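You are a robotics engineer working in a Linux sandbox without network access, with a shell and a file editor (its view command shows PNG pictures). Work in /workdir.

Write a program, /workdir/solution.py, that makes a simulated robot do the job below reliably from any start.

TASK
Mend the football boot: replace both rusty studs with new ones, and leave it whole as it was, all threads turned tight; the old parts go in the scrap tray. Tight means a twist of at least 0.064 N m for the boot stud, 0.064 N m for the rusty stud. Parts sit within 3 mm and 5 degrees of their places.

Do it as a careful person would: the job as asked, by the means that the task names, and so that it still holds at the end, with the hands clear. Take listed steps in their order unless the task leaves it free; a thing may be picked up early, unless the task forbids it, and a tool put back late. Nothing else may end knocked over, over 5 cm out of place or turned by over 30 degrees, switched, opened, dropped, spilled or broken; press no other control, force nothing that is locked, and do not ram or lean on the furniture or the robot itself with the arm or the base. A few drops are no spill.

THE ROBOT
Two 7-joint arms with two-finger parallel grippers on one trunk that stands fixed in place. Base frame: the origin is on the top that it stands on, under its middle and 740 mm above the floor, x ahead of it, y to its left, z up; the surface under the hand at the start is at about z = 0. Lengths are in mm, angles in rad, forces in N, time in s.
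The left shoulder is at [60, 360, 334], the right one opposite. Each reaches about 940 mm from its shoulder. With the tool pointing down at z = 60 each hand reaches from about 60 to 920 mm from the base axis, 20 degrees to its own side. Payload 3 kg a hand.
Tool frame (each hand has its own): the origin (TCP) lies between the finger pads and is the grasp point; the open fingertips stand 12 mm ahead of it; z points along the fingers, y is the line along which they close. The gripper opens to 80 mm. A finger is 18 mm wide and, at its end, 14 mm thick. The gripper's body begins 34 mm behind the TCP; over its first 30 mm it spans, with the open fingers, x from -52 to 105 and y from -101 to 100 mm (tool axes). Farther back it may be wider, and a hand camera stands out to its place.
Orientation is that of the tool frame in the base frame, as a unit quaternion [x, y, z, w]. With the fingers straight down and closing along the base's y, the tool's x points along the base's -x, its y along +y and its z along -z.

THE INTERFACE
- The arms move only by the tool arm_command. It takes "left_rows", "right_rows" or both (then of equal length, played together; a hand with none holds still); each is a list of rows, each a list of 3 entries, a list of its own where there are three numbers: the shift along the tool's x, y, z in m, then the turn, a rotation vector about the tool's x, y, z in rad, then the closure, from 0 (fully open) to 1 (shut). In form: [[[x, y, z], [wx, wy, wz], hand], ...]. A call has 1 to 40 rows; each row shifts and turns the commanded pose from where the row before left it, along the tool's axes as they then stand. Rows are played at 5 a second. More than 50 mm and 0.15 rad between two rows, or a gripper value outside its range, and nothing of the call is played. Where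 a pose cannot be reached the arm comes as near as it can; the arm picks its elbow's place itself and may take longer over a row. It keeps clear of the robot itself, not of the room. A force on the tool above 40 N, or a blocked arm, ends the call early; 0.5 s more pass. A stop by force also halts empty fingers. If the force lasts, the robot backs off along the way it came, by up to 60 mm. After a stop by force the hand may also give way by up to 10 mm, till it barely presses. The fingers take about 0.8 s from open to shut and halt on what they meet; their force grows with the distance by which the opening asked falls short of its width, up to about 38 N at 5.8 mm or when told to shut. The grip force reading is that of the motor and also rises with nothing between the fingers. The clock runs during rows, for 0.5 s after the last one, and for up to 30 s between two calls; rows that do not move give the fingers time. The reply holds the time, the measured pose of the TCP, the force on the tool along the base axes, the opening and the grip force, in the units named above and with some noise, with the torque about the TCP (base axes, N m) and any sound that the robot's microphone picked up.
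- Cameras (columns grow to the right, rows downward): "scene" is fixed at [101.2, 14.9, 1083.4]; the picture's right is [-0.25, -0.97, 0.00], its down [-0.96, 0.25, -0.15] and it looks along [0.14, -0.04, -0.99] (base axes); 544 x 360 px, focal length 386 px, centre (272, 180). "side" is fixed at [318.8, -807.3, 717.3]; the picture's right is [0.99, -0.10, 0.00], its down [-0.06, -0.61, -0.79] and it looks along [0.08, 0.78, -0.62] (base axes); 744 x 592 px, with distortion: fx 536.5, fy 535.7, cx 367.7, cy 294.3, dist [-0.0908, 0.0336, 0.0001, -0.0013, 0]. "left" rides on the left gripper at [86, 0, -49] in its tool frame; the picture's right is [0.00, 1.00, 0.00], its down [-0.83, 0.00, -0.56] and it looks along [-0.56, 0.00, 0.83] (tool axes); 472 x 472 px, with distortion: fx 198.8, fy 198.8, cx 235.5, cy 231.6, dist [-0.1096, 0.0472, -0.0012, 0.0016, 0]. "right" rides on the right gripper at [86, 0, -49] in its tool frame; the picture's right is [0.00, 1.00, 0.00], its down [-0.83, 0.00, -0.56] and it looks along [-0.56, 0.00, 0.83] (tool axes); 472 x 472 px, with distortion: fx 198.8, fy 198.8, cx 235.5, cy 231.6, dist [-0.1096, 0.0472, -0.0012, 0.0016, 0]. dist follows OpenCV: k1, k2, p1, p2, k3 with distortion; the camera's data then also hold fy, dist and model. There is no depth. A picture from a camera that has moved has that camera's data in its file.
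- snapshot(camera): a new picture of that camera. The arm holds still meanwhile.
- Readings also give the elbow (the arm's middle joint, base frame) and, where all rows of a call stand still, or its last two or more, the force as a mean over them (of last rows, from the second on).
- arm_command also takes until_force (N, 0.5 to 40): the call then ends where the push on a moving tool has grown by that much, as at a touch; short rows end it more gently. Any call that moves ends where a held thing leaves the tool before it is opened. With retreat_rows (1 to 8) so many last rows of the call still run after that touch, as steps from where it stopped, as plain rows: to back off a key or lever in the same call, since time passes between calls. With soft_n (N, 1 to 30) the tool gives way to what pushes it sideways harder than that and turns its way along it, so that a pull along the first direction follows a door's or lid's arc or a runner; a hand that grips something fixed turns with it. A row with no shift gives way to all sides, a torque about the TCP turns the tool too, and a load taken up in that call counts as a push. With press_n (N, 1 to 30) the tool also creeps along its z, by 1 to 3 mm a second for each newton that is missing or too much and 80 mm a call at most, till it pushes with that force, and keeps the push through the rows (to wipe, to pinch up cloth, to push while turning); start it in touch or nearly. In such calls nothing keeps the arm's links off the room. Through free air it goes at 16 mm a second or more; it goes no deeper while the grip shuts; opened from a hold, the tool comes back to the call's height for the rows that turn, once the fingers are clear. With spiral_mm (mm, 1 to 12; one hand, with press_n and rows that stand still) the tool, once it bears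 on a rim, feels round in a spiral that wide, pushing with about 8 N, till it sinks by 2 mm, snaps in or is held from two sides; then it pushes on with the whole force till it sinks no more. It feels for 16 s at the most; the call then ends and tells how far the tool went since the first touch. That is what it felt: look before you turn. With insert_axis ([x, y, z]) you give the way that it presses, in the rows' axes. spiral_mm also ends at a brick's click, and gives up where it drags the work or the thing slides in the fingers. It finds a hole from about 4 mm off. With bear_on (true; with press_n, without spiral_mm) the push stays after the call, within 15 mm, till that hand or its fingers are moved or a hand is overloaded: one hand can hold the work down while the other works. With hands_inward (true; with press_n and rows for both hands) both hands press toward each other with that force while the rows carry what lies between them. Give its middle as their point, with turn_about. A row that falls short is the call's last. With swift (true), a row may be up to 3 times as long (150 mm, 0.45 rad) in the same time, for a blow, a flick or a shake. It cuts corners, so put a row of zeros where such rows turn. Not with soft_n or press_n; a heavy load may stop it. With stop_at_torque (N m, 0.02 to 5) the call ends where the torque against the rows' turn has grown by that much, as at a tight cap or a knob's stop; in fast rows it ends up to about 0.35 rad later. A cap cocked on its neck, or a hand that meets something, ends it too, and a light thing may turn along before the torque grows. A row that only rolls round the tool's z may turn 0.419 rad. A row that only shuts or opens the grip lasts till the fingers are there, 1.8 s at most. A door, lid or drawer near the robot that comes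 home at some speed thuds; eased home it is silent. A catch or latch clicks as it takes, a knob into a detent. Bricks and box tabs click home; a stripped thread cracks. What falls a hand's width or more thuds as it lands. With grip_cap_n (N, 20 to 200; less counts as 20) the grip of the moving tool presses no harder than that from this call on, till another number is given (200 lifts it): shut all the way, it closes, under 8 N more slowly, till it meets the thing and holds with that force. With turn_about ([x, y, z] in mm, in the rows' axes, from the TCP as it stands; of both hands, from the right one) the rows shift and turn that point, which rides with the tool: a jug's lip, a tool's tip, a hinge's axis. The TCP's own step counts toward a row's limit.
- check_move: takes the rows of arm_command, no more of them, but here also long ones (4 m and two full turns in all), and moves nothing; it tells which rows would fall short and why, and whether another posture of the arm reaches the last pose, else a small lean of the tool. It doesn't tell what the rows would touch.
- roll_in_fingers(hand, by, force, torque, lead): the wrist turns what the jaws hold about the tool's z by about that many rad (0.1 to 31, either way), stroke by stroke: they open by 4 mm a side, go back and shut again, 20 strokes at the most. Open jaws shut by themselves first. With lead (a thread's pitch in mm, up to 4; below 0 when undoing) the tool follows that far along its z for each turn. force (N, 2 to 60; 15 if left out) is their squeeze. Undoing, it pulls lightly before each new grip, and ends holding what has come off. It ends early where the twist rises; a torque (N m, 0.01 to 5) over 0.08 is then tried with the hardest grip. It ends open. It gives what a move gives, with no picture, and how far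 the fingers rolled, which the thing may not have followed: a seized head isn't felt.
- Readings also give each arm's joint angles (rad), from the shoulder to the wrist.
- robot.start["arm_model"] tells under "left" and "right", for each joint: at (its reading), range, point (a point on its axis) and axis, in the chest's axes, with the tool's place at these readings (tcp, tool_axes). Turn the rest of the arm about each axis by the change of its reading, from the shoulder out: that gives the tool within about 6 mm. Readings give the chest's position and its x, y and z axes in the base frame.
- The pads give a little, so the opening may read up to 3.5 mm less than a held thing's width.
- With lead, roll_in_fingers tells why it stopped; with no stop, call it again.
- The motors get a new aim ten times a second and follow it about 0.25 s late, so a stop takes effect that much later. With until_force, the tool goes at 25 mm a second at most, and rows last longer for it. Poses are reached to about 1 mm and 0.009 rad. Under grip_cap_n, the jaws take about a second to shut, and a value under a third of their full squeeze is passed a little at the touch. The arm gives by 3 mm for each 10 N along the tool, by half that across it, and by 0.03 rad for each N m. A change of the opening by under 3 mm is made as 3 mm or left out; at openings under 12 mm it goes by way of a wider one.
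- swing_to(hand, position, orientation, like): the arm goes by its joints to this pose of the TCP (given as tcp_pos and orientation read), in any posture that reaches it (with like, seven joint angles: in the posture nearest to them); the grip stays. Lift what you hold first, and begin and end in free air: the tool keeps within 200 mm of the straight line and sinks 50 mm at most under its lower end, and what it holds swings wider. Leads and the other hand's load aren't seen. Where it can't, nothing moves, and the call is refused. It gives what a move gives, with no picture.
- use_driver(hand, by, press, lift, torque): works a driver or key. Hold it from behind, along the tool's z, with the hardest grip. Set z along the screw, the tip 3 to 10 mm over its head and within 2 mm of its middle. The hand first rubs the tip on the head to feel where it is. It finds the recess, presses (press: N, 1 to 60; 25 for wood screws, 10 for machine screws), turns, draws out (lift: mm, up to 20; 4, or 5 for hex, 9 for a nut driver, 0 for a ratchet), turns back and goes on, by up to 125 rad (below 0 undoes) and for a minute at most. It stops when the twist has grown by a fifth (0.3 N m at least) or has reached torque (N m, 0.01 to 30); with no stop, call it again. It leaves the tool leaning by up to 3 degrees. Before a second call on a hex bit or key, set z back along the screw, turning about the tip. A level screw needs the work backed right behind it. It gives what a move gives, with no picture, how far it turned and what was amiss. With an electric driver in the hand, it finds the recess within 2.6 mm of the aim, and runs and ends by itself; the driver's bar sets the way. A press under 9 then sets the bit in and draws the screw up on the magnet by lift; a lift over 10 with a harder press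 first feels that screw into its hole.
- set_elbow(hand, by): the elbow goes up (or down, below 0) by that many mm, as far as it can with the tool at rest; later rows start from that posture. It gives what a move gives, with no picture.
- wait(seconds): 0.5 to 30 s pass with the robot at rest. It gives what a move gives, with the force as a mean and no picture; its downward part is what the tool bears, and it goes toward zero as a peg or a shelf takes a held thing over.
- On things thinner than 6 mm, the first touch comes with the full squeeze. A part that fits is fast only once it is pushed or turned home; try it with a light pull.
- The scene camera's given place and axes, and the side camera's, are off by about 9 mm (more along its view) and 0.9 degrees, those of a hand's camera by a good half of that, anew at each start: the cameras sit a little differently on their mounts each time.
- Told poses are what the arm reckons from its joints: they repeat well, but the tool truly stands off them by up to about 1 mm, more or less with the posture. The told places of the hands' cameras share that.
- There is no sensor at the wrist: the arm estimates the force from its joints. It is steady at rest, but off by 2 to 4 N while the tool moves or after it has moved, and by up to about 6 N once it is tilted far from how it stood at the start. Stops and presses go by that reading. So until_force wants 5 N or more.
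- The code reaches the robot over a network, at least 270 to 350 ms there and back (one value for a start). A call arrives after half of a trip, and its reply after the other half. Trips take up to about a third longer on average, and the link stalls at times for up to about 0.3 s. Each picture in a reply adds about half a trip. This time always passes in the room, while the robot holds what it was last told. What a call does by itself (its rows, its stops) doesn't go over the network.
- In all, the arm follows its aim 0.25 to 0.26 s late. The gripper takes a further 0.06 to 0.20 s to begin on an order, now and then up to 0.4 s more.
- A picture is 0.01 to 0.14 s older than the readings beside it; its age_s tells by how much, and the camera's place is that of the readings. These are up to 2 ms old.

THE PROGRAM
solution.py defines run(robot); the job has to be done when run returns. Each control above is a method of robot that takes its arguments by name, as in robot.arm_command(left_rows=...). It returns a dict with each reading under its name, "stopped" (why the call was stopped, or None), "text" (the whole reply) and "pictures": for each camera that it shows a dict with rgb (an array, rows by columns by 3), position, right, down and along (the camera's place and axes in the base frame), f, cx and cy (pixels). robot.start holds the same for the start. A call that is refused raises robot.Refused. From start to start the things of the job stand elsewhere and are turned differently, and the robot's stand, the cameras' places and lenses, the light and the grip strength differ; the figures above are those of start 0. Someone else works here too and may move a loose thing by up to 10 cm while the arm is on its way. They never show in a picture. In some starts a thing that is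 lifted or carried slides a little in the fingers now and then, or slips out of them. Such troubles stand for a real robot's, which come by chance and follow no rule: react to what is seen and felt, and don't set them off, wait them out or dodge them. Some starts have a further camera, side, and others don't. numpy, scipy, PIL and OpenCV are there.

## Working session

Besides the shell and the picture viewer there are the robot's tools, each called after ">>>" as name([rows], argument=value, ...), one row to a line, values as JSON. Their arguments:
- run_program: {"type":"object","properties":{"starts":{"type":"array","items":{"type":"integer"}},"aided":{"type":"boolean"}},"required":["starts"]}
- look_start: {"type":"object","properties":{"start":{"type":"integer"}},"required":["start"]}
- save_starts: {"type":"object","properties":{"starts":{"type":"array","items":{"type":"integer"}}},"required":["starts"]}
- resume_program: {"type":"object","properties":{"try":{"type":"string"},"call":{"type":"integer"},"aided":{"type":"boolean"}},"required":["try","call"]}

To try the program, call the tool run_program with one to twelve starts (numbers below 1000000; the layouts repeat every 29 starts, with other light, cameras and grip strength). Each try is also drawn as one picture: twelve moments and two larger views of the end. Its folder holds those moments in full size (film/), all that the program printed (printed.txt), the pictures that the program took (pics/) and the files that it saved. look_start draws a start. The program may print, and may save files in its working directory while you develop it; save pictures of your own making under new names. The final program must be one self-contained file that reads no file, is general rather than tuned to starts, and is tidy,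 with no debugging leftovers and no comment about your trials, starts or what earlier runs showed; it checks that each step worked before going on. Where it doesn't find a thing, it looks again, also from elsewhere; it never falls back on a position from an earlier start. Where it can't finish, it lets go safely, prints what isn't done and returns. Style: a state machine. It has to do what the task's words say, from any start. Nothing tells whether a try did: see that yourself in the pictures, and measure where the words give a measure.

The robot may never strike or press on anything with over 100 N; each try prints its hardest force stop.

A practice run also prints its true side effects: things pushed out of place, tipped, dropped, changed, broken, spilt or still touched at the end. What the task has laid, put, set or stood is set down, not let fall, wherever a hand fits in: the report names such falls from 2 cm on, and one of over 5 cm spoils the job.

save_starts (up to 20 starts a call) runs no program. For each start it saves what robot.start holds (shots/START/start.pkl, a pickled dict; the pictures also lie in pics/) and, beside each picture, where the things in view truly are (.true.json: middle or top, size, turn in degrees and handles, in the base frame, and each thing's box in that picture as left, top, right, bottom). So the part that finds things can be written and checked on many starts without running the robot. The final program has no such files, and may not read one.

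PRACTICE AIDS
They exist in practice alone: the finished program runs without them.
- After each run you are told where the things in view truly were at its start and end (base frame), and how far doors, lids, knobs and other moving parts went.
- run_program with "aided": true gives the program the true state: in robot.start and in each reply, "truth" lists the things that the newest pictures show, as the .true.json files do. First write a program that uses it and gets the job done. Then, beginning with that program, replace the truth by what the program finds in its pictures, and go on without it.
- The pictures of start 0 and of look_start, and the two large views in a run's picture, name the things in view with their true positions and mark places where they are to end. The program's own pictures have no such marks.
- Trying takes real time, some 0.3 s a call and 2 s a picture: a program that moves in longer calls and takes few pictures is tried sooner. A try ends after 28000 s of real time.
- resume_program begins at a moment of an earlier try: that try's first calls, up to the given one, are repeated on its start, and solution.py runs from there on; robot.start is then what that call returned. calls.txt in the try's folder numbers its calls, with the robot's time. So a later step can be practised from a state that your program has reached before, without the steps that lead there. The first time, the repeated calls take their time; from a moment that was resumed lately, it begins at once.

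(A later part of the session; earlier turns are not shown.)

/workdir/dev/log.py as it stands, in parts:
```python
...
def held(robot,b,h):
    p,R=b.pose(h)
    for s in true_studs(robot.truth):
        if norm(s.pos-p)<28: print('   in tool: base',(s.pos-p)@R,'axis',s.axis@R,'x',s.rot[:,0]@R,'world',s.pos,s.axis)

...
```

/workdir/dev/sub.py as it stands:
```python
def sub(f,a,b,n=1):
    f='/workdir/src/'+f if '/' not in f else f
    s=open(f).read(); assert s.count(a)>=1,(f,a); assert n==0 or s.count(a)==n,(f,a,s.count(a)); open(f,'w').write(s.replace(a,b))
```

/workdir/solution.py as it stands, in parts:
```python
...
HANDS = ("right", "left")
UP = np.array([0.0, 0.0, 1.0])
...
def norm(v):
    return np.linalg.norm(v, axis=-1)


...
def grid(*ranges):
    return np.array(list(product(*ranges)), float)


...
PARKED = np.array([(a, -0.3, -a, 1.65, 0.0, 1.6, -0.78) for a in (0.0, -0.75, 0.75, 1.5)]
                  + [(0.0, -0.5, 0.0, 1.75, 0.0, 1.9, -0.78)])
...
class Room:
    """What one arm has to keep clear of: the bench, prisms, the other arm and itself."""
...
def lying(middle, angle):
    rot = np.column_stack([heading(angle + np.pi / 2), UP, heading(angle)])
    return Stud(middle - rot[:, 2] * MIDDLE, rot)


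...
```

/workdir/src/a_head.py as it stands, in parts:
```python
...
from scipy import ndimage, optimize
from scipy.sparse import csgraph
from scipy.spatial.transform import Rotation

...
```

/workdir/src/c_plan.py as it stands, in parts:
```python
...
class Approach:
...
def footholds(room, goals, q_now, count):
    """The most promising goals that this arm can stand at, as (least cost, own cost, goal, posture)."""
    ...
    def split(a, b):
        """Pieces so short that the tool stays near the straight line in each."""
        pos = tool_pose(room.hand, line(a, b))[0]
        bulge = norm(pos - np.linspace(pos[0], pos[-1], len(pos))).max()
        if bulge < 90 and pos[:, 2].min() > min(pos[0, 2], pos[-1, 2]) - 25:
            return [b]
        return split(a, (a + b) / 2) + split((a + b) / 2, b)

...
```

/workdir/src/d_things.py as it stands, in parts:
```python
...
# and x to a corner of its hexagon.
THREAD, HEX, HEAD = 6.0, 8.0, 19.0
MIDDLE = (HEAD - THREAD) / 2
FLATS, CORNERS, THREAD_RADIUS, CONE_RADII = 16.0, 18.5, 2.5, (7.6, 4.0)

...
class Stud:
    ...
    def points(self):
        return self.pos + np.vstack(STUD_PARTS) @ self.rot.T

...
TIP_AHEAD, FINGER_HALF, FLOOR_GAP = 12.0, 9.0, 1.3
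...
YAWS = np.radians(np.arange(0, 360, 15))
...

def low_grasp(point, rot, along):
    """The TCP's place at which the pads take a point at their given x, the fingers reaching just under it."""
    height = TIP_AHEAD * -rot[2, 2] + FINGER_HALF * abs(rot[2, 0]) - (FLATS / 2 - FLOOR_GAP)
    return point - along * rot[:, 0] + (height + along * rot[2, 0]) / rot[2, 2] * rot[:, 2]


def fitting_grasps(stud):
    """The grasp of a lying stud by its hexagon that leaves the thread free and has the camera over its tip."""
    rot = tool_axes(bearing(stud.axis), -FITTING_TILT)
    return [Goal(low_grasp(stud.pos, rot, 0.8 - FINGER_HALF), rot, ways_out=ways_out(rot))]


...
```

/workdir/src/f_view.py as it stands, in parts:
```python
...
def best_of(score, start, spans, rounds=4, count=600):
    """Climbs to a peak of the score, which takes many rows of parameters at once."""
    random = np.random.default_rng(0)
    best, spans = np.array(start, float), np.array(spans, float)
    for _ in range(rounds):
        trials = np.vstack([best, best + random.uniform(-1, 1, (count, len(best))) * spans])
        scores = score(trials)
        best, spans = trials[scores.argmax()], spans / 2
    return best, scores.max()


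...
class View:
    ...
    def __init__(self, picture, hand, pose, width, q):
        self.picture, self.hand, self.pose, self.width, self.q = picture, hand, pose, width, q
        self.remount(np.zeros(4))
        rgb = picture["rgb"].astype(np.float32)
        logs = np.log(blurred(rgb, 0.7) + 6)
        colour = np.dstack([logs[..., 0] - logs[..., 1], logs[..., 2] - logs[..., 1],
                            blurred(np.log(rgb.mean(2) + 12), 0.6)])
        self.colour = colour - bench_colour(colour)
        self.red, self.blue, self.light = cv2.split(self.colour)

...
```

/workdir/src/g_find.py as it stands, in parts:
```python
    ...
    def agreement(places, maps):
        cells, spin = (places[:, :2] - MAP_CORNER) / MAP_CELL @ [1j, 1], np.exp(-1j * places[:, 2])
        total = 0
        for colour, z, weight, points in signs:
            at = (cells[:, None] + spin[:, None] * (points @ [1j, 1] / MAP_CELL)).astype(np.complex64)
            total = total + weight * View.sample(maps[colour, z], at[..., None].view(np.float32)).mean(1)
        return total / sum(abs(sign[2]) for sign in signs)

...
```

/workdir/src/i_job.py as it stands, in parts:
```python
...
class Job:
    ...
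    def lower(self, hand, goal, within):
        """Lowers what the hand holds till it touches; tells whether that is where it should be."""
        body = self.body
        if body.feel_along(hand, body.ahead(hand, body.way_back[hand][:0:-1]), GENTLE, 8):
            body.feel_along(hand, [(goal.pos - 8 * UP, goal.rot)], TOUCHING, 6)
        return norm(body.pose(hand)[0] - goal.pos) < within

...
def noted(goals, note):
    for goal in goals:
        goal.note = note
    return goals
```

```bash
cd /workdir && cat dev/sub.py && python3 - <<'EOF'
exec(open('/workdir/dev/sub.py').read())
sub('a_head.py', "from scipy.sparse import csgraph\n", "")
sub('d_things.py', "THREAD, HEX, HEAD = 6.0, 8.0, 19.0", "THREAD, HEAD = 6.0, 19.0")
sub('d_things.py', "FLATS, CORNERS, THREAD_RADIUS, CONE_RADII = 16.0, 18.5, 2.5, (7.6, 4.0)", "FLATS, CORNERS, THREAD_RADIUS = 16.0, 18.5, 2.5")
sub('f_view.py', "self.red, self.blue, self.light = cv2.split(self.colour)", "self.light = self.colour[..., 2].copy()")
for f in ('c_plan.py','e_body.py'):
    p='/workdir/src/'+f; s=open(p).read().rstrip('\n')+'\n\n\n'; open(p,'w').write(s)
EOF
dev/b.sh src/*.py; awk 'length>120{print NR": "$0}' solution.py; grep -n "\.red\b\|\.blue\b\|HEX\b\|CONE_RADII" dev/log.py dev/drun.py solution.py
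```

```text
def sub(f,a,b,n=1):
    f='/workdir/src/'+f if '/' not in f else f
    s=open(f).read(); assert s.count(a)>=1,(f,a); assert n==0 or s.count(a)==n,(f,a,s.count(a)); open(f,'w').write(s.replace(a,b))
1735 solution.py
359:             if np.isfinite(cost[i]) and len(ways) < breadth and all(np.abs(qs[i] - way[3]).max() > 0.02 for way in ways):
937:         finger = np.vstack([grid((-11, 11), (-2, 15), (14,)), grid((-15, 15), (2, 33), (-40,))]) + [0, self.width / 2, 0]
1039:     tries = sorted(((places[scores.argmax()], scores.max()) for places in tries for scores in [agreement(places, soft)]),
1053:     xs, halves = np.array([(-136, 0), (-130, 17), (-120, 30), (-100, 41), (-80, 46.5), (-50, 48.5), (-20, 45.5), (10, 42),
1086:         signs += [("pale", z, 0.4, grid(back, (8 - half, half - 8))), ("bench", z, 0.4, grid(back, (-8 - half, half + 8)))]
1472:             in_place = score > 0.3 and norm(tray.pos - self.tray.pos) < 18 and abs(np.sin(tray.yaw - self.tray.yaw)) < 0.3
1599:             trials = [goal for yaw in YAWS[::2] for goal in noted(fitting_grasps(lying(spot + FLATS / 2 * UP, yaw)), yaw)]
1606:                 lowest = max(-(self.held.points() @ rot[2]).min(), TIP_AHEAD * -rot[2, 2] + FINGER_HALF * abs(rot[2, 0]))
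```

```bash
cd /workdir && python3 - <<'EOF'
exec(open('/workdir/dev/sub.py').read())
sub('c_plan.py', """            if np.isfinite(cost[i]) and len(ways) < breadth and all(np.abs(qs[i] - way[3]).max() > 0.02 for way in ways):
""", """            wanted = np.isfinite(cost[i]) and len(ways) < breadth
            if wanted and all(np.abs(qs[i] - way[3]).max() > 0.02 for way in ways):
""")
sub('f_view.py', """        finger = np.vstack([grid((-11, 11), (-2, 15), (14,)), grid((-15, 15), (2, 33), (-40,))]) + [0, self.width / 2, 0]
""", """        finger = np.vstack([grid((-11, 11), (-2, 15), (14,)), grid((-15, 15), (2, 33), (-40,))])
        finger[:, 1] += self.width / 2
""")
sub('g_find.py', """    tries = sorted(((places[scores.argmax()], scores.max()) for places in tries for scores in [agreement(places, soft)]),
                   key=lambda pair: -pair[1])
""", """    tries = [(places, agreement(places, soft)) for places in tries]
    tries = sorted(((places[scores.argmax()], scores.max()) for places, scores in tries), key=lambda pair: -pair[1])
""")
sub('g_find.py', """(-50, 48.5), (-20, 45.5), (10, 42),
                           (55, 38.3),""", """(-50, 48.5), (-20, 45.5),
                           (10, 42), (55, 38.3),""")
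sub('g_find.py', """        signs += [("pale", z, 0.4, grid(back, (8 - half, half - 8))), ("bench", z, 0.4, grid(back, (-8 - half, half + 8)))]
""", """        signs += [("pale", z, 0.4, grid(back, (8 - half, half - 8))),
                  ("bench", z, 0.4, grid(back, (-8 - half, half + 8)))]
""")
sub('i_job.py', """            in_place = score > 0.3 and norm(tray.pos - self.tray.pos) < 18 and abs(np.sin(tray.yaw - self.tray.yaw)) < 0.3
            if in_place and self.lower(hand, goal, 14):
""", """            unmoved = norm(tray.pos - self.tray.pos) < 18 and abs(np.sin(tray.yaw - self.tray.yaw)) < 0.3
            if score > 0.3 and unmoved and self.lower(hand, goal, 14):
""")
sub('i_job.py', """            trials = [goal for yaw in YAWS[::2] for goal in noted(fitting_grasps(lying(spot + FLATS / 2 * UP, yaw)), yaw)]
            holds = [hold for h in HANDS for hold in footholds(Room(h, prisms, PARKED[0]), trials, PARKED[0], 12)]
""", """            middle = spot + FLATS / 2 * UP
            grasps = [goal for yaw in YAWS[::2] for goal in noted(fitting_grasps(lying(middle, yaw)), yaw)]
            holds = [hold for h in HANDS for hold in footholds(Room(h, prisms, PARKED[0]), grasps, PARKED[0], 12)]
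""")
sub('i_job.py', """                lowest = max(-(self.held.points() @ rot[2]).min(), TIP_AHEAD * -rot[2, 2] + FINGER_HALF * abs(rot[2, 0]))
""", """                lowest = max(-(self.held.points() @ rot[2]).min(), finger_depth(rot))
""")
sub('d_things.py', """def low_grasp(point, rot, along):
    \"\"\"The TCP's place at which the pads take a point at their given x, the fingers reaching just under it.\"\"\"
    height = TIP_AHEAD * -rot[2, 2] + FINGER_HALF * abs(rot[2, 0]) - (FLATS / 2 - FLOOR_GAP)
""", """def finger_depth(rot):
    \"\"\"How far under the TCP the fingers reach.\"\"\"
    return TIP_AHEAD * -rot[2, 2] + FINGER_HALF * abs(rot[2, 0])


def low_grasp(point, rot, along):
    \"\"\"The TCP's place at which the pads take a point at their given x, the fingers reaching just under it.\"\"\"
    height = finger_depth(rot) - (FLATS / 2 - FLOOR_GAP)
""")
sub('f_view.py', """        trials = np.vstack([best, best + random.uniform(-1, 1, (count, len(best))) * spans])
        scores = score(trials)
        best, spans = trials[scores.argmax()], spans / 2
""", """        guesses = np.vstack([best, best + random.uniform(-1, 1, (count, len(best))) * spans])
        scores = score(guesses)
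        best, spans = guesses[scores.argmax()], spans / 2
""")
EOF
dev/b.sh src/*.py; awk 'length>120{print NR": "$0}' solution.py; diff <(cat src_bak5/*.py) solution.py; OMP_NUM_THREADS=1 python3 -c "import solution; print('ok')"; rm -rf __pycache__
```

```text
1744 solution.py
12d11
< from scipy.sparse import csgraph
360c359,360
<             if np.isfinite(cost[i]) and len(ways) < breadth and all(np.abs(qs[i] - way[3]).max() > 0.02 for way in ways):
---
>             wanted = np.isfinite(cost[i]) and len(ways) < breadth
>             if wanted and all(np.abs(qs[i] - way[3]).max() > 0.02 for way in ways):
469a470,471
> 
> 
474c476
< THREAD, HEX, HEAD = 6.0, 8.0, 19.0
---
> THREAD, HEAD = 6.0, 19.0
476c478
< FLATS, CORNERS, THREAD_RADIUS, CONE_RADII = 16.0, 18.5, 2.5, (7.6, 4.0)
---
> FLATS, CORNERS, THREAD_RADIUS = 16.0, 18.5, 2.5
593a596,600
> def finger_depth(rot):
>     """How far under the TCP the fingers reach."""
>     return TIP_AHEAD * -rot[2, 2] + FINGER_HALF * abs(rot[2, 0])
> 
> 
596c603
<     height = TIP_AHEAD * -rot[2, 2] + FINGER_HALF * abs(rot[2, 0]) - (FLATS / 2 - FLOOR_GAP)
---
>     height = finger_depth(rot) - (FLATS / 2 - FLOOR_GAP)
874a882,883
> 
> 
886,888c895,897
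<         trials = np.vstack([best, best + random.uniform(-1, 1, (count, len(best))) * spans])
<         scores = score(trials)
<         best, spans = trials[scores.argmax()], spans / 2
---
>         guesses = np.vstack([best, best + random.uniform(-1, 1, (count, len(best))) * spans])
>         scores = score(guesses)
>         best, spans = guesses[scores.argmax()], spans / 2
924c933
<         self.red, self.blue, self.light = cv2.split(self.colour)
---
>         self.light = self.colour[..., 2].copy()
934c943,944
<         finger = np.vstack([grid((-11, 11), (-2, 15), (14,)), grid((-15, 15), (2, 33), (-40,))]) + [0, self.width / 2, 0]
---
>         finger = np.vstack([grid((-11, 11), (-2, 15), (14,)), grid((-15, 15), (2, 33), (-40,))])
>         finger[:, 1] += self.width / 2
1036,1037c1046,1047
<     tries = sorted(((places[scores.argmax()], scores.max()) for places in tries for scores in [agreement(places, soft)]),
<                    key=lambda pair: -pair[1])
---
>     tries = [(places, agreement(places, soft)) for places in tries]
>     tries = sorted(((places[scores.argmax()], scores.max()) for places, scores in tries), key=lambda pair: -pair[1])
1050,1051c1060,1061
<     xs, halves = np.array([(-136, 0), (-130, 17), (-120, 30), (-100, 41), (-80, 46.5), (-50, 48.5), (-20, 45.5), (10, 42),
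<                            (55, 38.3), (80, 38), (100, 36), (120, 27), (133, 14), (138, 0)]).T
---
>     xs, halves = np.array([(-136, 0), (-130, 17), (-120, 30), (-100, 41), (-80, 46.5), (-50, 48.5), (-20, 45.5),
>                            (10, 42), (55, 38.3), (80, 38), (100, 36), (120, 27), (133, 14), (138, 0)]).T
1083c1093,1094
<         signs += [("pale", z, 0.4, grid(back, (8 - half, half - 8))), ("bench", z, 0.4, grid(back, (-8 - half, half + 8)))]
---
>         signs += [("pale", z, 0.4, grid(back, (8 - half, half - 8))),
>                   ("bench", z, 0.4, grid(back, (-8 - half, half + 8)))]
1469,1470c1480,1481
<             in_place = score > 0.3 and norm(tray.pos - self.tray.pos) < 18 and abs(np.sin(tray.yaw - self.tray.yaw)) < 0.3
<             if in_place and self.lower(hand, goal, 14):
---
>             unmoved = norm(tray.pos - self.tray.pos) < 18 and abs(np.sin(tray.yaw - self.tray.yaw)) < 0.3
>             if score > 0.3 and unmoved and self.lower(hand, goal, 14):
1596,1597c1607,1609
<             trials = [goal for yaw in YAWS[::2] for goal in noted(fitting_grasps(lying(spot + FLATS / 2 * UP, yaw)), yaw)]
<             holds = [hold for h in HANDS for hold in footholds(Room(h, prisms, PARKED[0]), trials, PARKED[0], 12)]
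---
>             middle = spot + FLATS / 2 * UP
>             grasps = [goal for yaw in YAWS[::2] for goal in noted(fitting_grasps(lying(middle, yaw)), yaw)]
>             holds = [hold for h in HANDS for hold in footholds(Room(h, prisms, PARKED[0]), grasps, PARKED[0], 12)]
1603c1615
<                 lowest = max(-(self.held.points() @ rot[2]).min(), TIP_AHEAD * -rot[2, 2] + FINGER_HALF * abs(rot[2, 0]))
---
>                 lowest = max(-(self.held.points() @ rot[2]).min(), finger_depth(rot))
ok
```

>>> run_program(starts=[116,117,118,119,120,121,122,123,125,128,129,132], aided=false)

```text
start 116: the program ran to its end; ended at 1868 s after 619 calls; force stops 0; side effects: none; picture: runs/048_start116/film.png
truly, at the start (base frame, mm): boot stud middle [266.0, 108.0, 150.0], turned -90.0 degrees; boot stud middle [307.0, -391.0, 8.0], turned -118.0 degrees; boot stud middle [276.0, -18.0, 150.0], turned -90.0 degrees; boot stud middle [215.0, -18.0, 150.0], turned -90.0 degrees; boot stud middle [339.0, -352.0, 8.0], turned -144.0 degrees; boot stud middle [216.0, -74.0, 150.0], turned -90.0 degrees; rusty stud middle [226.0, 108.0, 150.0], turned -90.0 degrees; rusty stud middle [276.0, -74.0, 150.0], turned -90.0 degrees; scrap top [200.0, 206.0, 4.0], turned -167.0 degrees; leaflet middle [651.0, -12.0, 133.0], turned -90.0 degrees
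truly, at the end (base frame, mm): boot stud middle [266.0, 108.0, 150.0], turned -90.0 degrees; boot stud middle [226.0, 108.0, 150.0], turned -46.0 degrees; boot stud middle [276.0, -18.0, 150.0], turned -90.0 degrees; boot stud middle [215.0, -18.0, 150.0], turned -90.0 degrees; boot stud middle [628.0, -194.0, 11.0], turned -82.0 degrees; boot stud middle [216.0, -74.0, 150.0], turned -90.0 degrees; rusty stud middle [230.0, 210.0, 17.0], turned -150.0 degrees; rusty stud middle [174.0, 198.0, 17.0], turned 60.0 degrees; scrap top [201.0, 207.0, 4.0], turned -167.0 degrees
insert: the left hand has lost its stud
insert: the right hand has lost its stud
Not done: a seat of the boot has no stud

start 117: the program ran to its end; ended at 1347 s after 273 calls; force stops 0; side effects: none; picture: runs/048_start117/film.png
truly, at the start (base frame, mm): boot stud middle [216.0, 158.0, 150.0], turned -90.0 degrees; boot stud middle [152.0, -180.0, 8.0], turned 86.0 degrees; boot stud middle [226.0, 32.0, 150.0], turned -90.0 degrees; boot stud middle [165.0, 32.0, 150.0], turned -90.0 degrees; boot stud middle [117.0, -65.0, 8.0], turned -156.0 degrees; boot stud middle [166.0, -24.0, 150.0], turned -90.0 degrees; rusty stud middle [176.0, 158.0, 150.0], turned -90.0 degrees; rusty stud middle [226.0, -24.0, 150.0], turned -90.0 degrees; scrap top [265.0, 351.0, 4.0], turned -85.0 degrees; leaflet middle [492.0, -68.0, 133.0], turned -86.0 degrees; scrap tray middle [265.0, 351.0, 14.0], turned -85.0 degrees
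truly, at the end (base frame, mm): boot stud middle [216.0, 158.0, 150.0], turned -90.0 degrees; boot stud middle [176.0, 158.0, 150.0], turned 167.0 degrees; boot stud middle [226.0, 32.0, 150.0], turned -90.0 degrees; boot stud middle [165.0, 32.0, 150.0], turned -90.0 degrees; boot stud middle [226.0, -24.0, 150.0], turned -148.0 degrees; boot stud middle [166.0, -24.0, 150.0], turned -90.0 degrees; rusty stud middle [272.0, 319.0, 17.0], turned -179.0 degrees; rusty stud middle [270.0, 348.0, 17.0], turned -30.0 degrees; scrap top [266.0, 353.0, 4.0], turned -85.0 degrees

start 118: the program ran to its end; ended at 2563 s after 837 calls; force stops 0; side effects: none; picture: runs/048_start118/film.png
truly, at the start (base frame, mm): boot stud middle [266.0, 308.0, 150.0], turned -90.0 degrees; boot stud middle [149.0, 166.0, 8.0], turned -177.0 degrees; boot stud middle [276.0, 182.0, 150.0], turned -90.0 degrees; boot stud middle [215.0, 182.0, 150.0], turned -90.0 degrees; boot stud middle [165.0, 123.0, 8.0], turned 46.0 degrees; boot stud middle [216.0, 126.0, 150.0], turned -90.0 degrees; rusty stud middle [226.0, 308.0, 150.0], turned -90.0 degrees; rusty stud middle [276.0, 126.0, 150.0], turned -90.0 degrees; scrap top [368.0, 431.0, 4.0], turned -73.0 degrees; leaflet middle [592.0, 144.0, 133.0], turned -89.0 degrees; scrap tray middle [368.0, 431.0, 14.0], turned -73.0 degrees
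truly, at the end (base frame, mm): boot stud middle [266.0, 308.0, 150.0], turned -90.0 degrees; boot stud middle [252.0, 154.0, 143.0], turned 75.0 degrees; boot stud middle [276.0, 182.0, 150.0], turned -90.0 degrees; boot stud middle [215.0, 182.0, 150.0], turned -90.0 degrees; boot stud middle [226.0, 308.0, 150.0], turned 104.0 degrees; boot stud middle [216.0, 126.0, 150.0], turned -90.0 degrees; rusty stud middle [379.0, 389.0, 12.0], turned -155.0 degrees; rusty stud middle [379.0, 435.0, 12.0], turned -24.0 degrees; scrap top [369.0, 431.0, 4.0], turned -73.0 degrees
insert: the left hand has lost its stud
unscrew: the fingers do not get round the stud
unscrew: the fingers do not get round the stud
unscrew: the fingers do not get round the stud
unscrew: the fingers do not get round the stud
unscrew: the fingers do not get round the stud
unscrew: the fingers do not get round the stud
unscrew: the fingers do not get round the stud
unscrew: there is no stud between the fingers
pick: the right hand has lost its stud
Not done: a seat of the boot has no stud

start 119: the program ran to its end; ended at 1381 s after 272 calls; force stops 0; side effects: none; picture: runs/048_start119/film.png
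truly, at the start (base frame, mm): boot stud middle [266.0, 8.0, 150.0], turned -90.0 degrees; boot stud middle [186.0, -232.0, 8.0], turned 66.0 degrees; boot stud middle [276.0, -118.0, 150.0], turned -90.0 degrees; boot stud middle [215.0, -118.0, 150.0], turned -90.0 degrees; boot stud middle [367.0, -163.0, 8.0], turned -52.0 degrees; boot stud middle [216.0, -174.0, 150.0], turned -90.0 degrees; rusty stud middle [226.0, 8.0, 150.0], turned -90.0 degrees; rusty stud middle [276.0, -174.0, 150.0], turned -90.0 degrees; scrap top [278.0, 187.0, 4.0], turned -57.0 degrees; leaflet middle [605.0, -228.0, 133.0], turned -108.0 degrees
truly, at the end (base frame, mm): boot stud middle [266.0, 8.0, 150.0], turned -90.0 degrees; boot stud middle [276.0, -174.0, 150.0], turned -22.0 degrees; boot stud middle [276.0, -118.0, 150.0], turned -90.0 degrees; boot stud middle [215.0, -118.0, 150.0], turned -90.0 degrees; boot stud middle [226.0, 8.0, 150.0], turned -94.0 degrees; boot stud middle [216.0, -174.0, 150.0], turned -90.0 degrees; rusty stud middle [268.0, 209.0, 17.0], turned -180.0 degrees; rusty stud middle [306.0, 149.0, 12.0], turned 158.0 degrees; scrap top [278.0, 188.0, 4.0], turned -57.0 degrees

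start 120: the program ran to its end; ended at 1227 s after 239 calls; force stops 0; side effects: none; picture: runs/048_start120/film.png
truly, at the start (base frame, mm): boot stud middle [266.0, 208.0, 150.0], turned -90.0 degrees; boot stud middle [356.0, -88.0, 8.0], turned 96.0 degrees; boot stud middle [276.0, 82.0, 150.0], turned -90.0 degrees; boot stud middle [215.0, 82.0, 150.0], turned -90.0 degrees; boot stud middle [236.0, -204.0, 8.0], turned 48.0 degrees; boot stud middle [216.0, 26.0, 150.0], turned -90.0 degrees; rusty stud middle [226.0, 208.0, 150.0], turned -90.0 degrees; rusty stud middle [276.0, 26.0, 150.0], turned -90.0 degrees; scrap top [428.0, 312.0, 4.0], turned -100.0 degrees; scrap tray middle [428.0, 312.0, 14.0], turned -100.0 degrees; leaflet middle [565.0, -23.0, 133.0], turned -100.0 degrees
truly, at the end (base frame, mm): boot stud middle [266.0, 208.0, 150.0], turned -90.0 degrees; boot stud middle [276.0, 26.0, 150.0], turned -176.0 degrees; boot stud middle [276.0, 82.0, 150.0], turned -90.0 degrees; boot stud middle [215.0, 82.0, 150.0], turned -90.0 degrees; boot stud middle [226.0, 208.0, 150.0], turned 164.0 degrees; boot stud middle [216.0, 26.0, 150.0], turned -90.0 degrees; rusty stud middle [423.0, 283.0, 17.0], turned 150.0 degrees; rusty stud middle [410.0, 317.0, 17.0], turned 90.0 degrees; scrap top [428.0, 313.0, 4.0], turned -100.0 degrees

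start 121: the program ran to its end; ended at 1507 s after 302 calls; force stops 0; side effects: none; picture: runs/048_start121/film.png
truly, at the start (base frame, mm): boot stud middle [266.0, 108.0, 150.0], turned -90.0 degrees; boot stud middle [125.0, -35.0, 8.0], turned -9.0 degrees; boot stud middle [276.0, -18.0, 150.0], turned -90.0 degrees; boot stud middle [215.0, -18.0, 150.0], turned -90.0 degrees; boot stud middle [138.0, -112.0, 8.0], turned 34.0 degrees; boot stud middle [216.0, -74.0, 150.0], turned -90.0 degrees; rusty stud middle [226.0, 108.0, 150.0], turned -90.0 degrees; rusty stud middle [276.0, -74.0, 150.0], turned -90.0 degrees; scrap top [248.0, 274.0, 4.0], turned -76.0 degrees; leaflet middle [568.0, 136.0, 133.0], turned -104.0 degrees
truly, at the end (base frame, mm): boot stud middle [266.0, 108.0, 150.0], turned -90.0 degrees; boot stud middle [276.0, -74.0, 150.0], turned -91.0 degrees; boot stud middle [276.0, -18.0, 150.0], turned -90.0 degrees; boot stud middle [215.0, -18.0, 150.0], turned -90.0 degrees; boot stud middle [226.0, 108.0, 150.0], turned -163.0 degrees; boot stud middle [216.0, -74.0, 150.0], turned -90.0 degrees; rusty stud middle [258.0, 244.0, 17.0], turned -180.0 degrees; rusty stud middle [245.0, 299.0, 17.0], turned -60.0 degrees; scrap top [248.0, 275.0, 4.0], turned -76.0 degrees

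start 122: the program ran to its end; ended at 1450 s after 331 calls; force stops 0; side effects: none; picture: runs/048_start122/film.png
truly, at the start (base frame, mm): boot stud middle [216.0, 108.0, 150.0], turned -90.0 degrees; boot stud middle [247.0, 81.0, 20.0], turned 53.0 degrees; boot stud middle [226.0, -18.0, 150.0], turned -90.0 degrees; boot stud middle [165.0, -18.0, 150.0], turned -90.0 degrees; boot stud middle [364.0, -266.0, 8.0], turned 151.0 degrees; boot stud middle [166.0, -74.0, 150.0], turned -90.0 degrees; rusty stud middle [176.0, 108.0, 150.0], turned -90.0 degrees; rusty stud middle [226.0, -74.0, 150.0], turned -90.0 degrees; scrap top [350.0, 258.0, 4.0], turned -89.0 degrees; leaflet middle [528.0, 91.0, 133.0], turned -93.0 degrees
truly, at the end (base frame, mm): boot stud middle [216.0, 108.0, 150.0], turned -90.0 degrees; boot stud middle [226.0, -74.0, 150.0], turned -133.0 degrees; boot stud middle [226.0, -18.0, 150.0], turned -90.0 degrees; boot stud middle [165.0, -18.0, 150.0], turned -90.0 degrees; boot stud middle [176.0, 108.0, 150.0], turned 180.0 degrees; boot stud middle [166.0, -74.0, 150.0], turned -90.0 degrees; rusty stud middle [353.0, 279.0, 17.0], turned 150.0 degrees; rusty stud middle [370.0, 256.0, 12.0], turned -70.0 degrees; scrap top [350.0, 259.0, 4.0], turned -89.0 degrees
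insert: the right hand has lost its stud

start 123: the program ran to its end; ended at 1431 s after 299 calls; force stops 0; side effects: none; picture: runs/048_start123/film.png
truly, at the start (base frame, mm): boot stud middle [266.0, 108.0, 150.0], turned -90.0 degrees; boot stud middle [333.0, 22.0, 8.0], turned 52.0 degrees; boot stud middle [276.0, -18.0, 150.0], turned -90.0 degrees; boot stud middle [215.0, -18.0, 150.0], turned -90.0 degrees; boot stud middle [232.0, -265.0, 8.0], turned -29.0 degrees; boot stud middle [216.0, -74.0, 150.0], turned -90.0 degrees; rusty stud middle [226.0, 108.0, 150.0], turned -90.0 degrees; rusty stud middle [276.0, -74.0, 150.0], turned -90.0 degrees; scrap top [229.0, 250.0, 4.0], turned -49.0 degrees; leaflet middle [658.0, 56.0, 133.0], turned -96.0 degrees
truly, at the end (base frame, mm): boot stud middle [266.0, 108.0, 150.0], turned -90.0 degrees; boot stud middle [276.0, -74.0, 150.0], turned -74.0 degrees; boot stud middle [276.0, -18.0, 150.0], turned -90.0 degrees; boot stud middle [215.0, -18.0, 150.0], turned -90.0 degrees; boot stud middle [226.0, 108.0, 150.0], turned 15.0 degrees; boot stud middle [216.0, -74.0, 150.0], turned -90.0 degrees; rusty stud middle [245.0, 229.0, 17.0], turned -180.0 degrees; rusty stud middle [207.0, 272.0, 17.0], turned -30.0 degrees; scrap top [229.0, 252.0, 4.0], turned -49.0 degrees

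start 125: the program ran to its end; ended at 1558 s after 285 calls; force stops 0; side effects: none; picture: runs/048_start125/film.png
truly, at the start (base frame, mm): boot stud middle [266.0, 108.0, 150.0], turned -90.0 degrees; boot stud middle [159.0, -42.0, 8.0], turned 169.0 degrees; boot stud middle [276.0, -18.0, 150.0], turned -90.0 degrees; boot stud middle [215.0, -18.0, 150.0], turned -90.0 degrees; boot stud middle [303.0, -192.0, 8.0], turned 124.0 degrees; boot stud middle [216.0, -74.0, 150.0], turned -90.0 degrees; rusty stud middle [226.0, 108.0, 150.0], turned -90.0 degrees; rusty stud middle [276.0, -74.0, 150.0], turned -90.0 degrees; scrap top [211.0, 280.0, 4.0], turned -122.0 degrees; leaflet middle [581.0, 38.0, 133.0], turned -77.0 degrees
truly, at the end (base frame, mm): boot stud middle [266.0, 108.0, 150.0], turned -90.0 degrees; boot stud middle [276.0, -74.0, 150.0], turned -90.0 degrees; boot stud middle [276.0, -18.0, 150.0], turned -90.0 degrees; boot stud middle [215.0, -18.0, 150.0], turned -90.0 degrees; boot stud middle [226.0, 108.0, 150.0], turned -106.0 degrees; boot stud middle [216.0, -74.0, 150.0], turned -90.0 degrees; rusty stud middle [193.0, 264.0, 12.0], turned 158.0 degrees; rusty stud middle [228.0, 276.0, 12.0], turned -163.0 degrees; scrap top [207.0, 282.0, 4.0], turned -122.0 degrees

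start 128: the program ran to its end; ended at 1530 s after 304 calls; force stops 0; side effects: none; picture: runs/048_start128/film.png
truly, at the start (base frame, mm): boot stud middle [266.0, 8.0, 150.0], turned -90.0 degrees; boot stud middle [308.0, -210.0, 8.0], turned -141.0 degrees; boot stud middle [276.0, -118.0, 150.0], turned -90.0 degrees; boot stud middle [215.0, -118.0, 150.0], turned -90.0 degrees; boot stud middle [164.0, -155.0, 8.0], turned -105.0 degrees; boot stud middle [216.0, -174.0, 150.0], turned -90.0 degrees; rusty stud middle [226.0, 8.0, 150.0], turned -90.0 degrees; rusty stud middle [276.0, -174.0, 150.0], turned -90.0 degrees; scrap top [287.0, 218.0, 4.0], turned -127.0 degrees; leaflet middle [550.0, -189.0, 133.0], turned -92.0 degrees
truly, at the end (base frame, mm): boot stud middle [266.0, 8.0, 150.0], turned -90.0 degrees; boot stud middle [226.0, 8.0, 150.0], turned -151.0 degrees; boot stud middle [276.0, -118.0, 150.0], turned -90.0 degrees; boot stud middle [215.0, -118.0, 150.0], turned -90.0 degrees; boot stud middle [276.0, -174.0, 150.0], turned -55.0 degrees; boot stud middle [216.0, -174.0, 150.0], turned -90.0 degrees; rusty stud middle [308.0, 241.0, 17.0], turned -60.0 degrees; rusty stud middle [275.0, 195.0, 17.0], turned -180.0 degrees; scrap top [287.0, 218.0, 4.0], turned -127.0 degrees

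start 129: the program ran to its end; ended at 1552 s after 345 calls; force stops 0; side effects: none; picture: runs/048_start129/film.png
truly, at the start (base frame, mm): boot stud middle [266.0, 108.0, 150.0], turned -90.0 degrees; boot stud middle [239.0, -341.0, 8.0], turned 14.0 degrees; boot stud middle [276.0, -18.0, 150.0], turned -90.0 degrees; boot stud middle [215.0, -18.0, 150.0], turned -90.0 degrees; boot stud middle [141.0, -76.0, 8.0], turned -10.0 degrees; boot stud middle [216.0, -74.0, 150.0], turned -90.0 degrees; rusty stud middle [226.0, 108.0, 150.0], turned -90.0 degrees; rusty stud middle [276.0, -74.0, 150.0], turned -90.0 degrees; scrap top [262.0, 337.0, 4.0], turned -57.0 degrees; leaflet middle [599.0, 26.0, 133.0], turned -77.0 degrees; scrap tray middle [262.0, 337.0, 14.0], turned -57.0 degrees
truly, at the end (base frame, mm): boot stud middle [266.0, 108.0, 150.0], turned -90.0 degrees; boot stud middle [226.0, 108.0, 150.0], turned -104.0 degrees; boot stud middle [276.0, -18.0, 150.0], turned -90.0 degrees; boot stud middle [215.0, -18.0, 150.0], turned -90.0 degrees; boot stud middle [276.0, -74.0, 150.0], turned -4.0 degrees; boot stud middle [216.0, -74.0, 150.0], turned -90.0 degrees; rusty stud middle [254.0, 354.0, 17.0], turned -150.0 degrees; rusty stud middle [281.0, 309.0, 17.0], turned -60.0 degrees; scrap top [263.0, 339.0, 4.0], turned -57.0 degrees
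set_down: the left hand has lost its stud

start 132: the program ran to its end; ended at 1586 s after 352 calls; force stops 0; side effects: none; picture: runs/048_start132/film.png
truly, at the start (base frame, mm): boot stud middle [234.0, -108.0, 150.0], turned 90.0 degrees; boot stud middle [215.0, 144.0, 8.0], turned -112.0 degrees; boot stud middle [224.0, 18.0, 150.0], turned 90.0 degrees; boot stud middle [285.0, 18.0, 150.0], turned 90.0 degrees; boot stud middle [282.0, 166.0, 8.0], turned -86.0 degrees; boot stud middle [284.0, 74.0, 150.0], turned 90.0 degrees; rusty stud middle [274.0, -108.0, 150.0], turned 90.0 degrees; rusty stud middle [224.0, 74.0, 150.0], turned 90.0 degrees; scrap top [349.0, -210.0, 4.0], turned 15.0 degrees
truly, at the end (base frame, mm): boot stud middle [234.0, -108.0, 150.0], turned 90.0 degrees; boot stud middle [274.0, -108.0, 150.0], turned 179.0 degrees; boot stud middle [224.0, 18.0, 150.0], turned 90.0 degrees; boot stud middle [285.0, 18.0, 150.0], turned 90.0 degrees; boot stud middle [224.0, 74.0, 150.0], turned -127.0 degrees; boot stud middle [284.0, 74.0, 150.0], turned 90.0 degrees; rusty stud middle [332.0, -218.0, 12.0], turned 117.0 degrees; rusty stud middle [374.0, -207.0, 17.0], turned 30.0 degrees; scrap top [349.0, -212.0, 4.0], turned 15.0 degrees
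```

```bash
cd /workdir && ls runs/048_start116 runs/048_start116/film && ls runs/048_start116/pics | wc -l && head -5 runs/048_start116/calls.txt | cut -c1-300; cat runs/048_start116/printed.txt; cmp solution.py <(cat src/*.py) && echo same
```

```text
runs/048_start116:
calls.txt
film
film.png
pics
printed.txt
solution.py

runs/048_start116/film:
00_0s.png
01_43s.png
02_67s.png
03_237s.png
04_309s.png
05_504s.png
06_622s.png
07_798s.png
08_1054s.png
09_1237s.png
10_1524s.png
11_1868s.png
250
1 2.5 s swing_to
2 4.3 s swing_to
3 4.6 s snapshot
4 6.7 s swing_to
5 7.1 s snapshot
insert: the left hand has lost its stud
insert: the right hand has lost its stud
Not done: a seat of the boot has no stud
same
```

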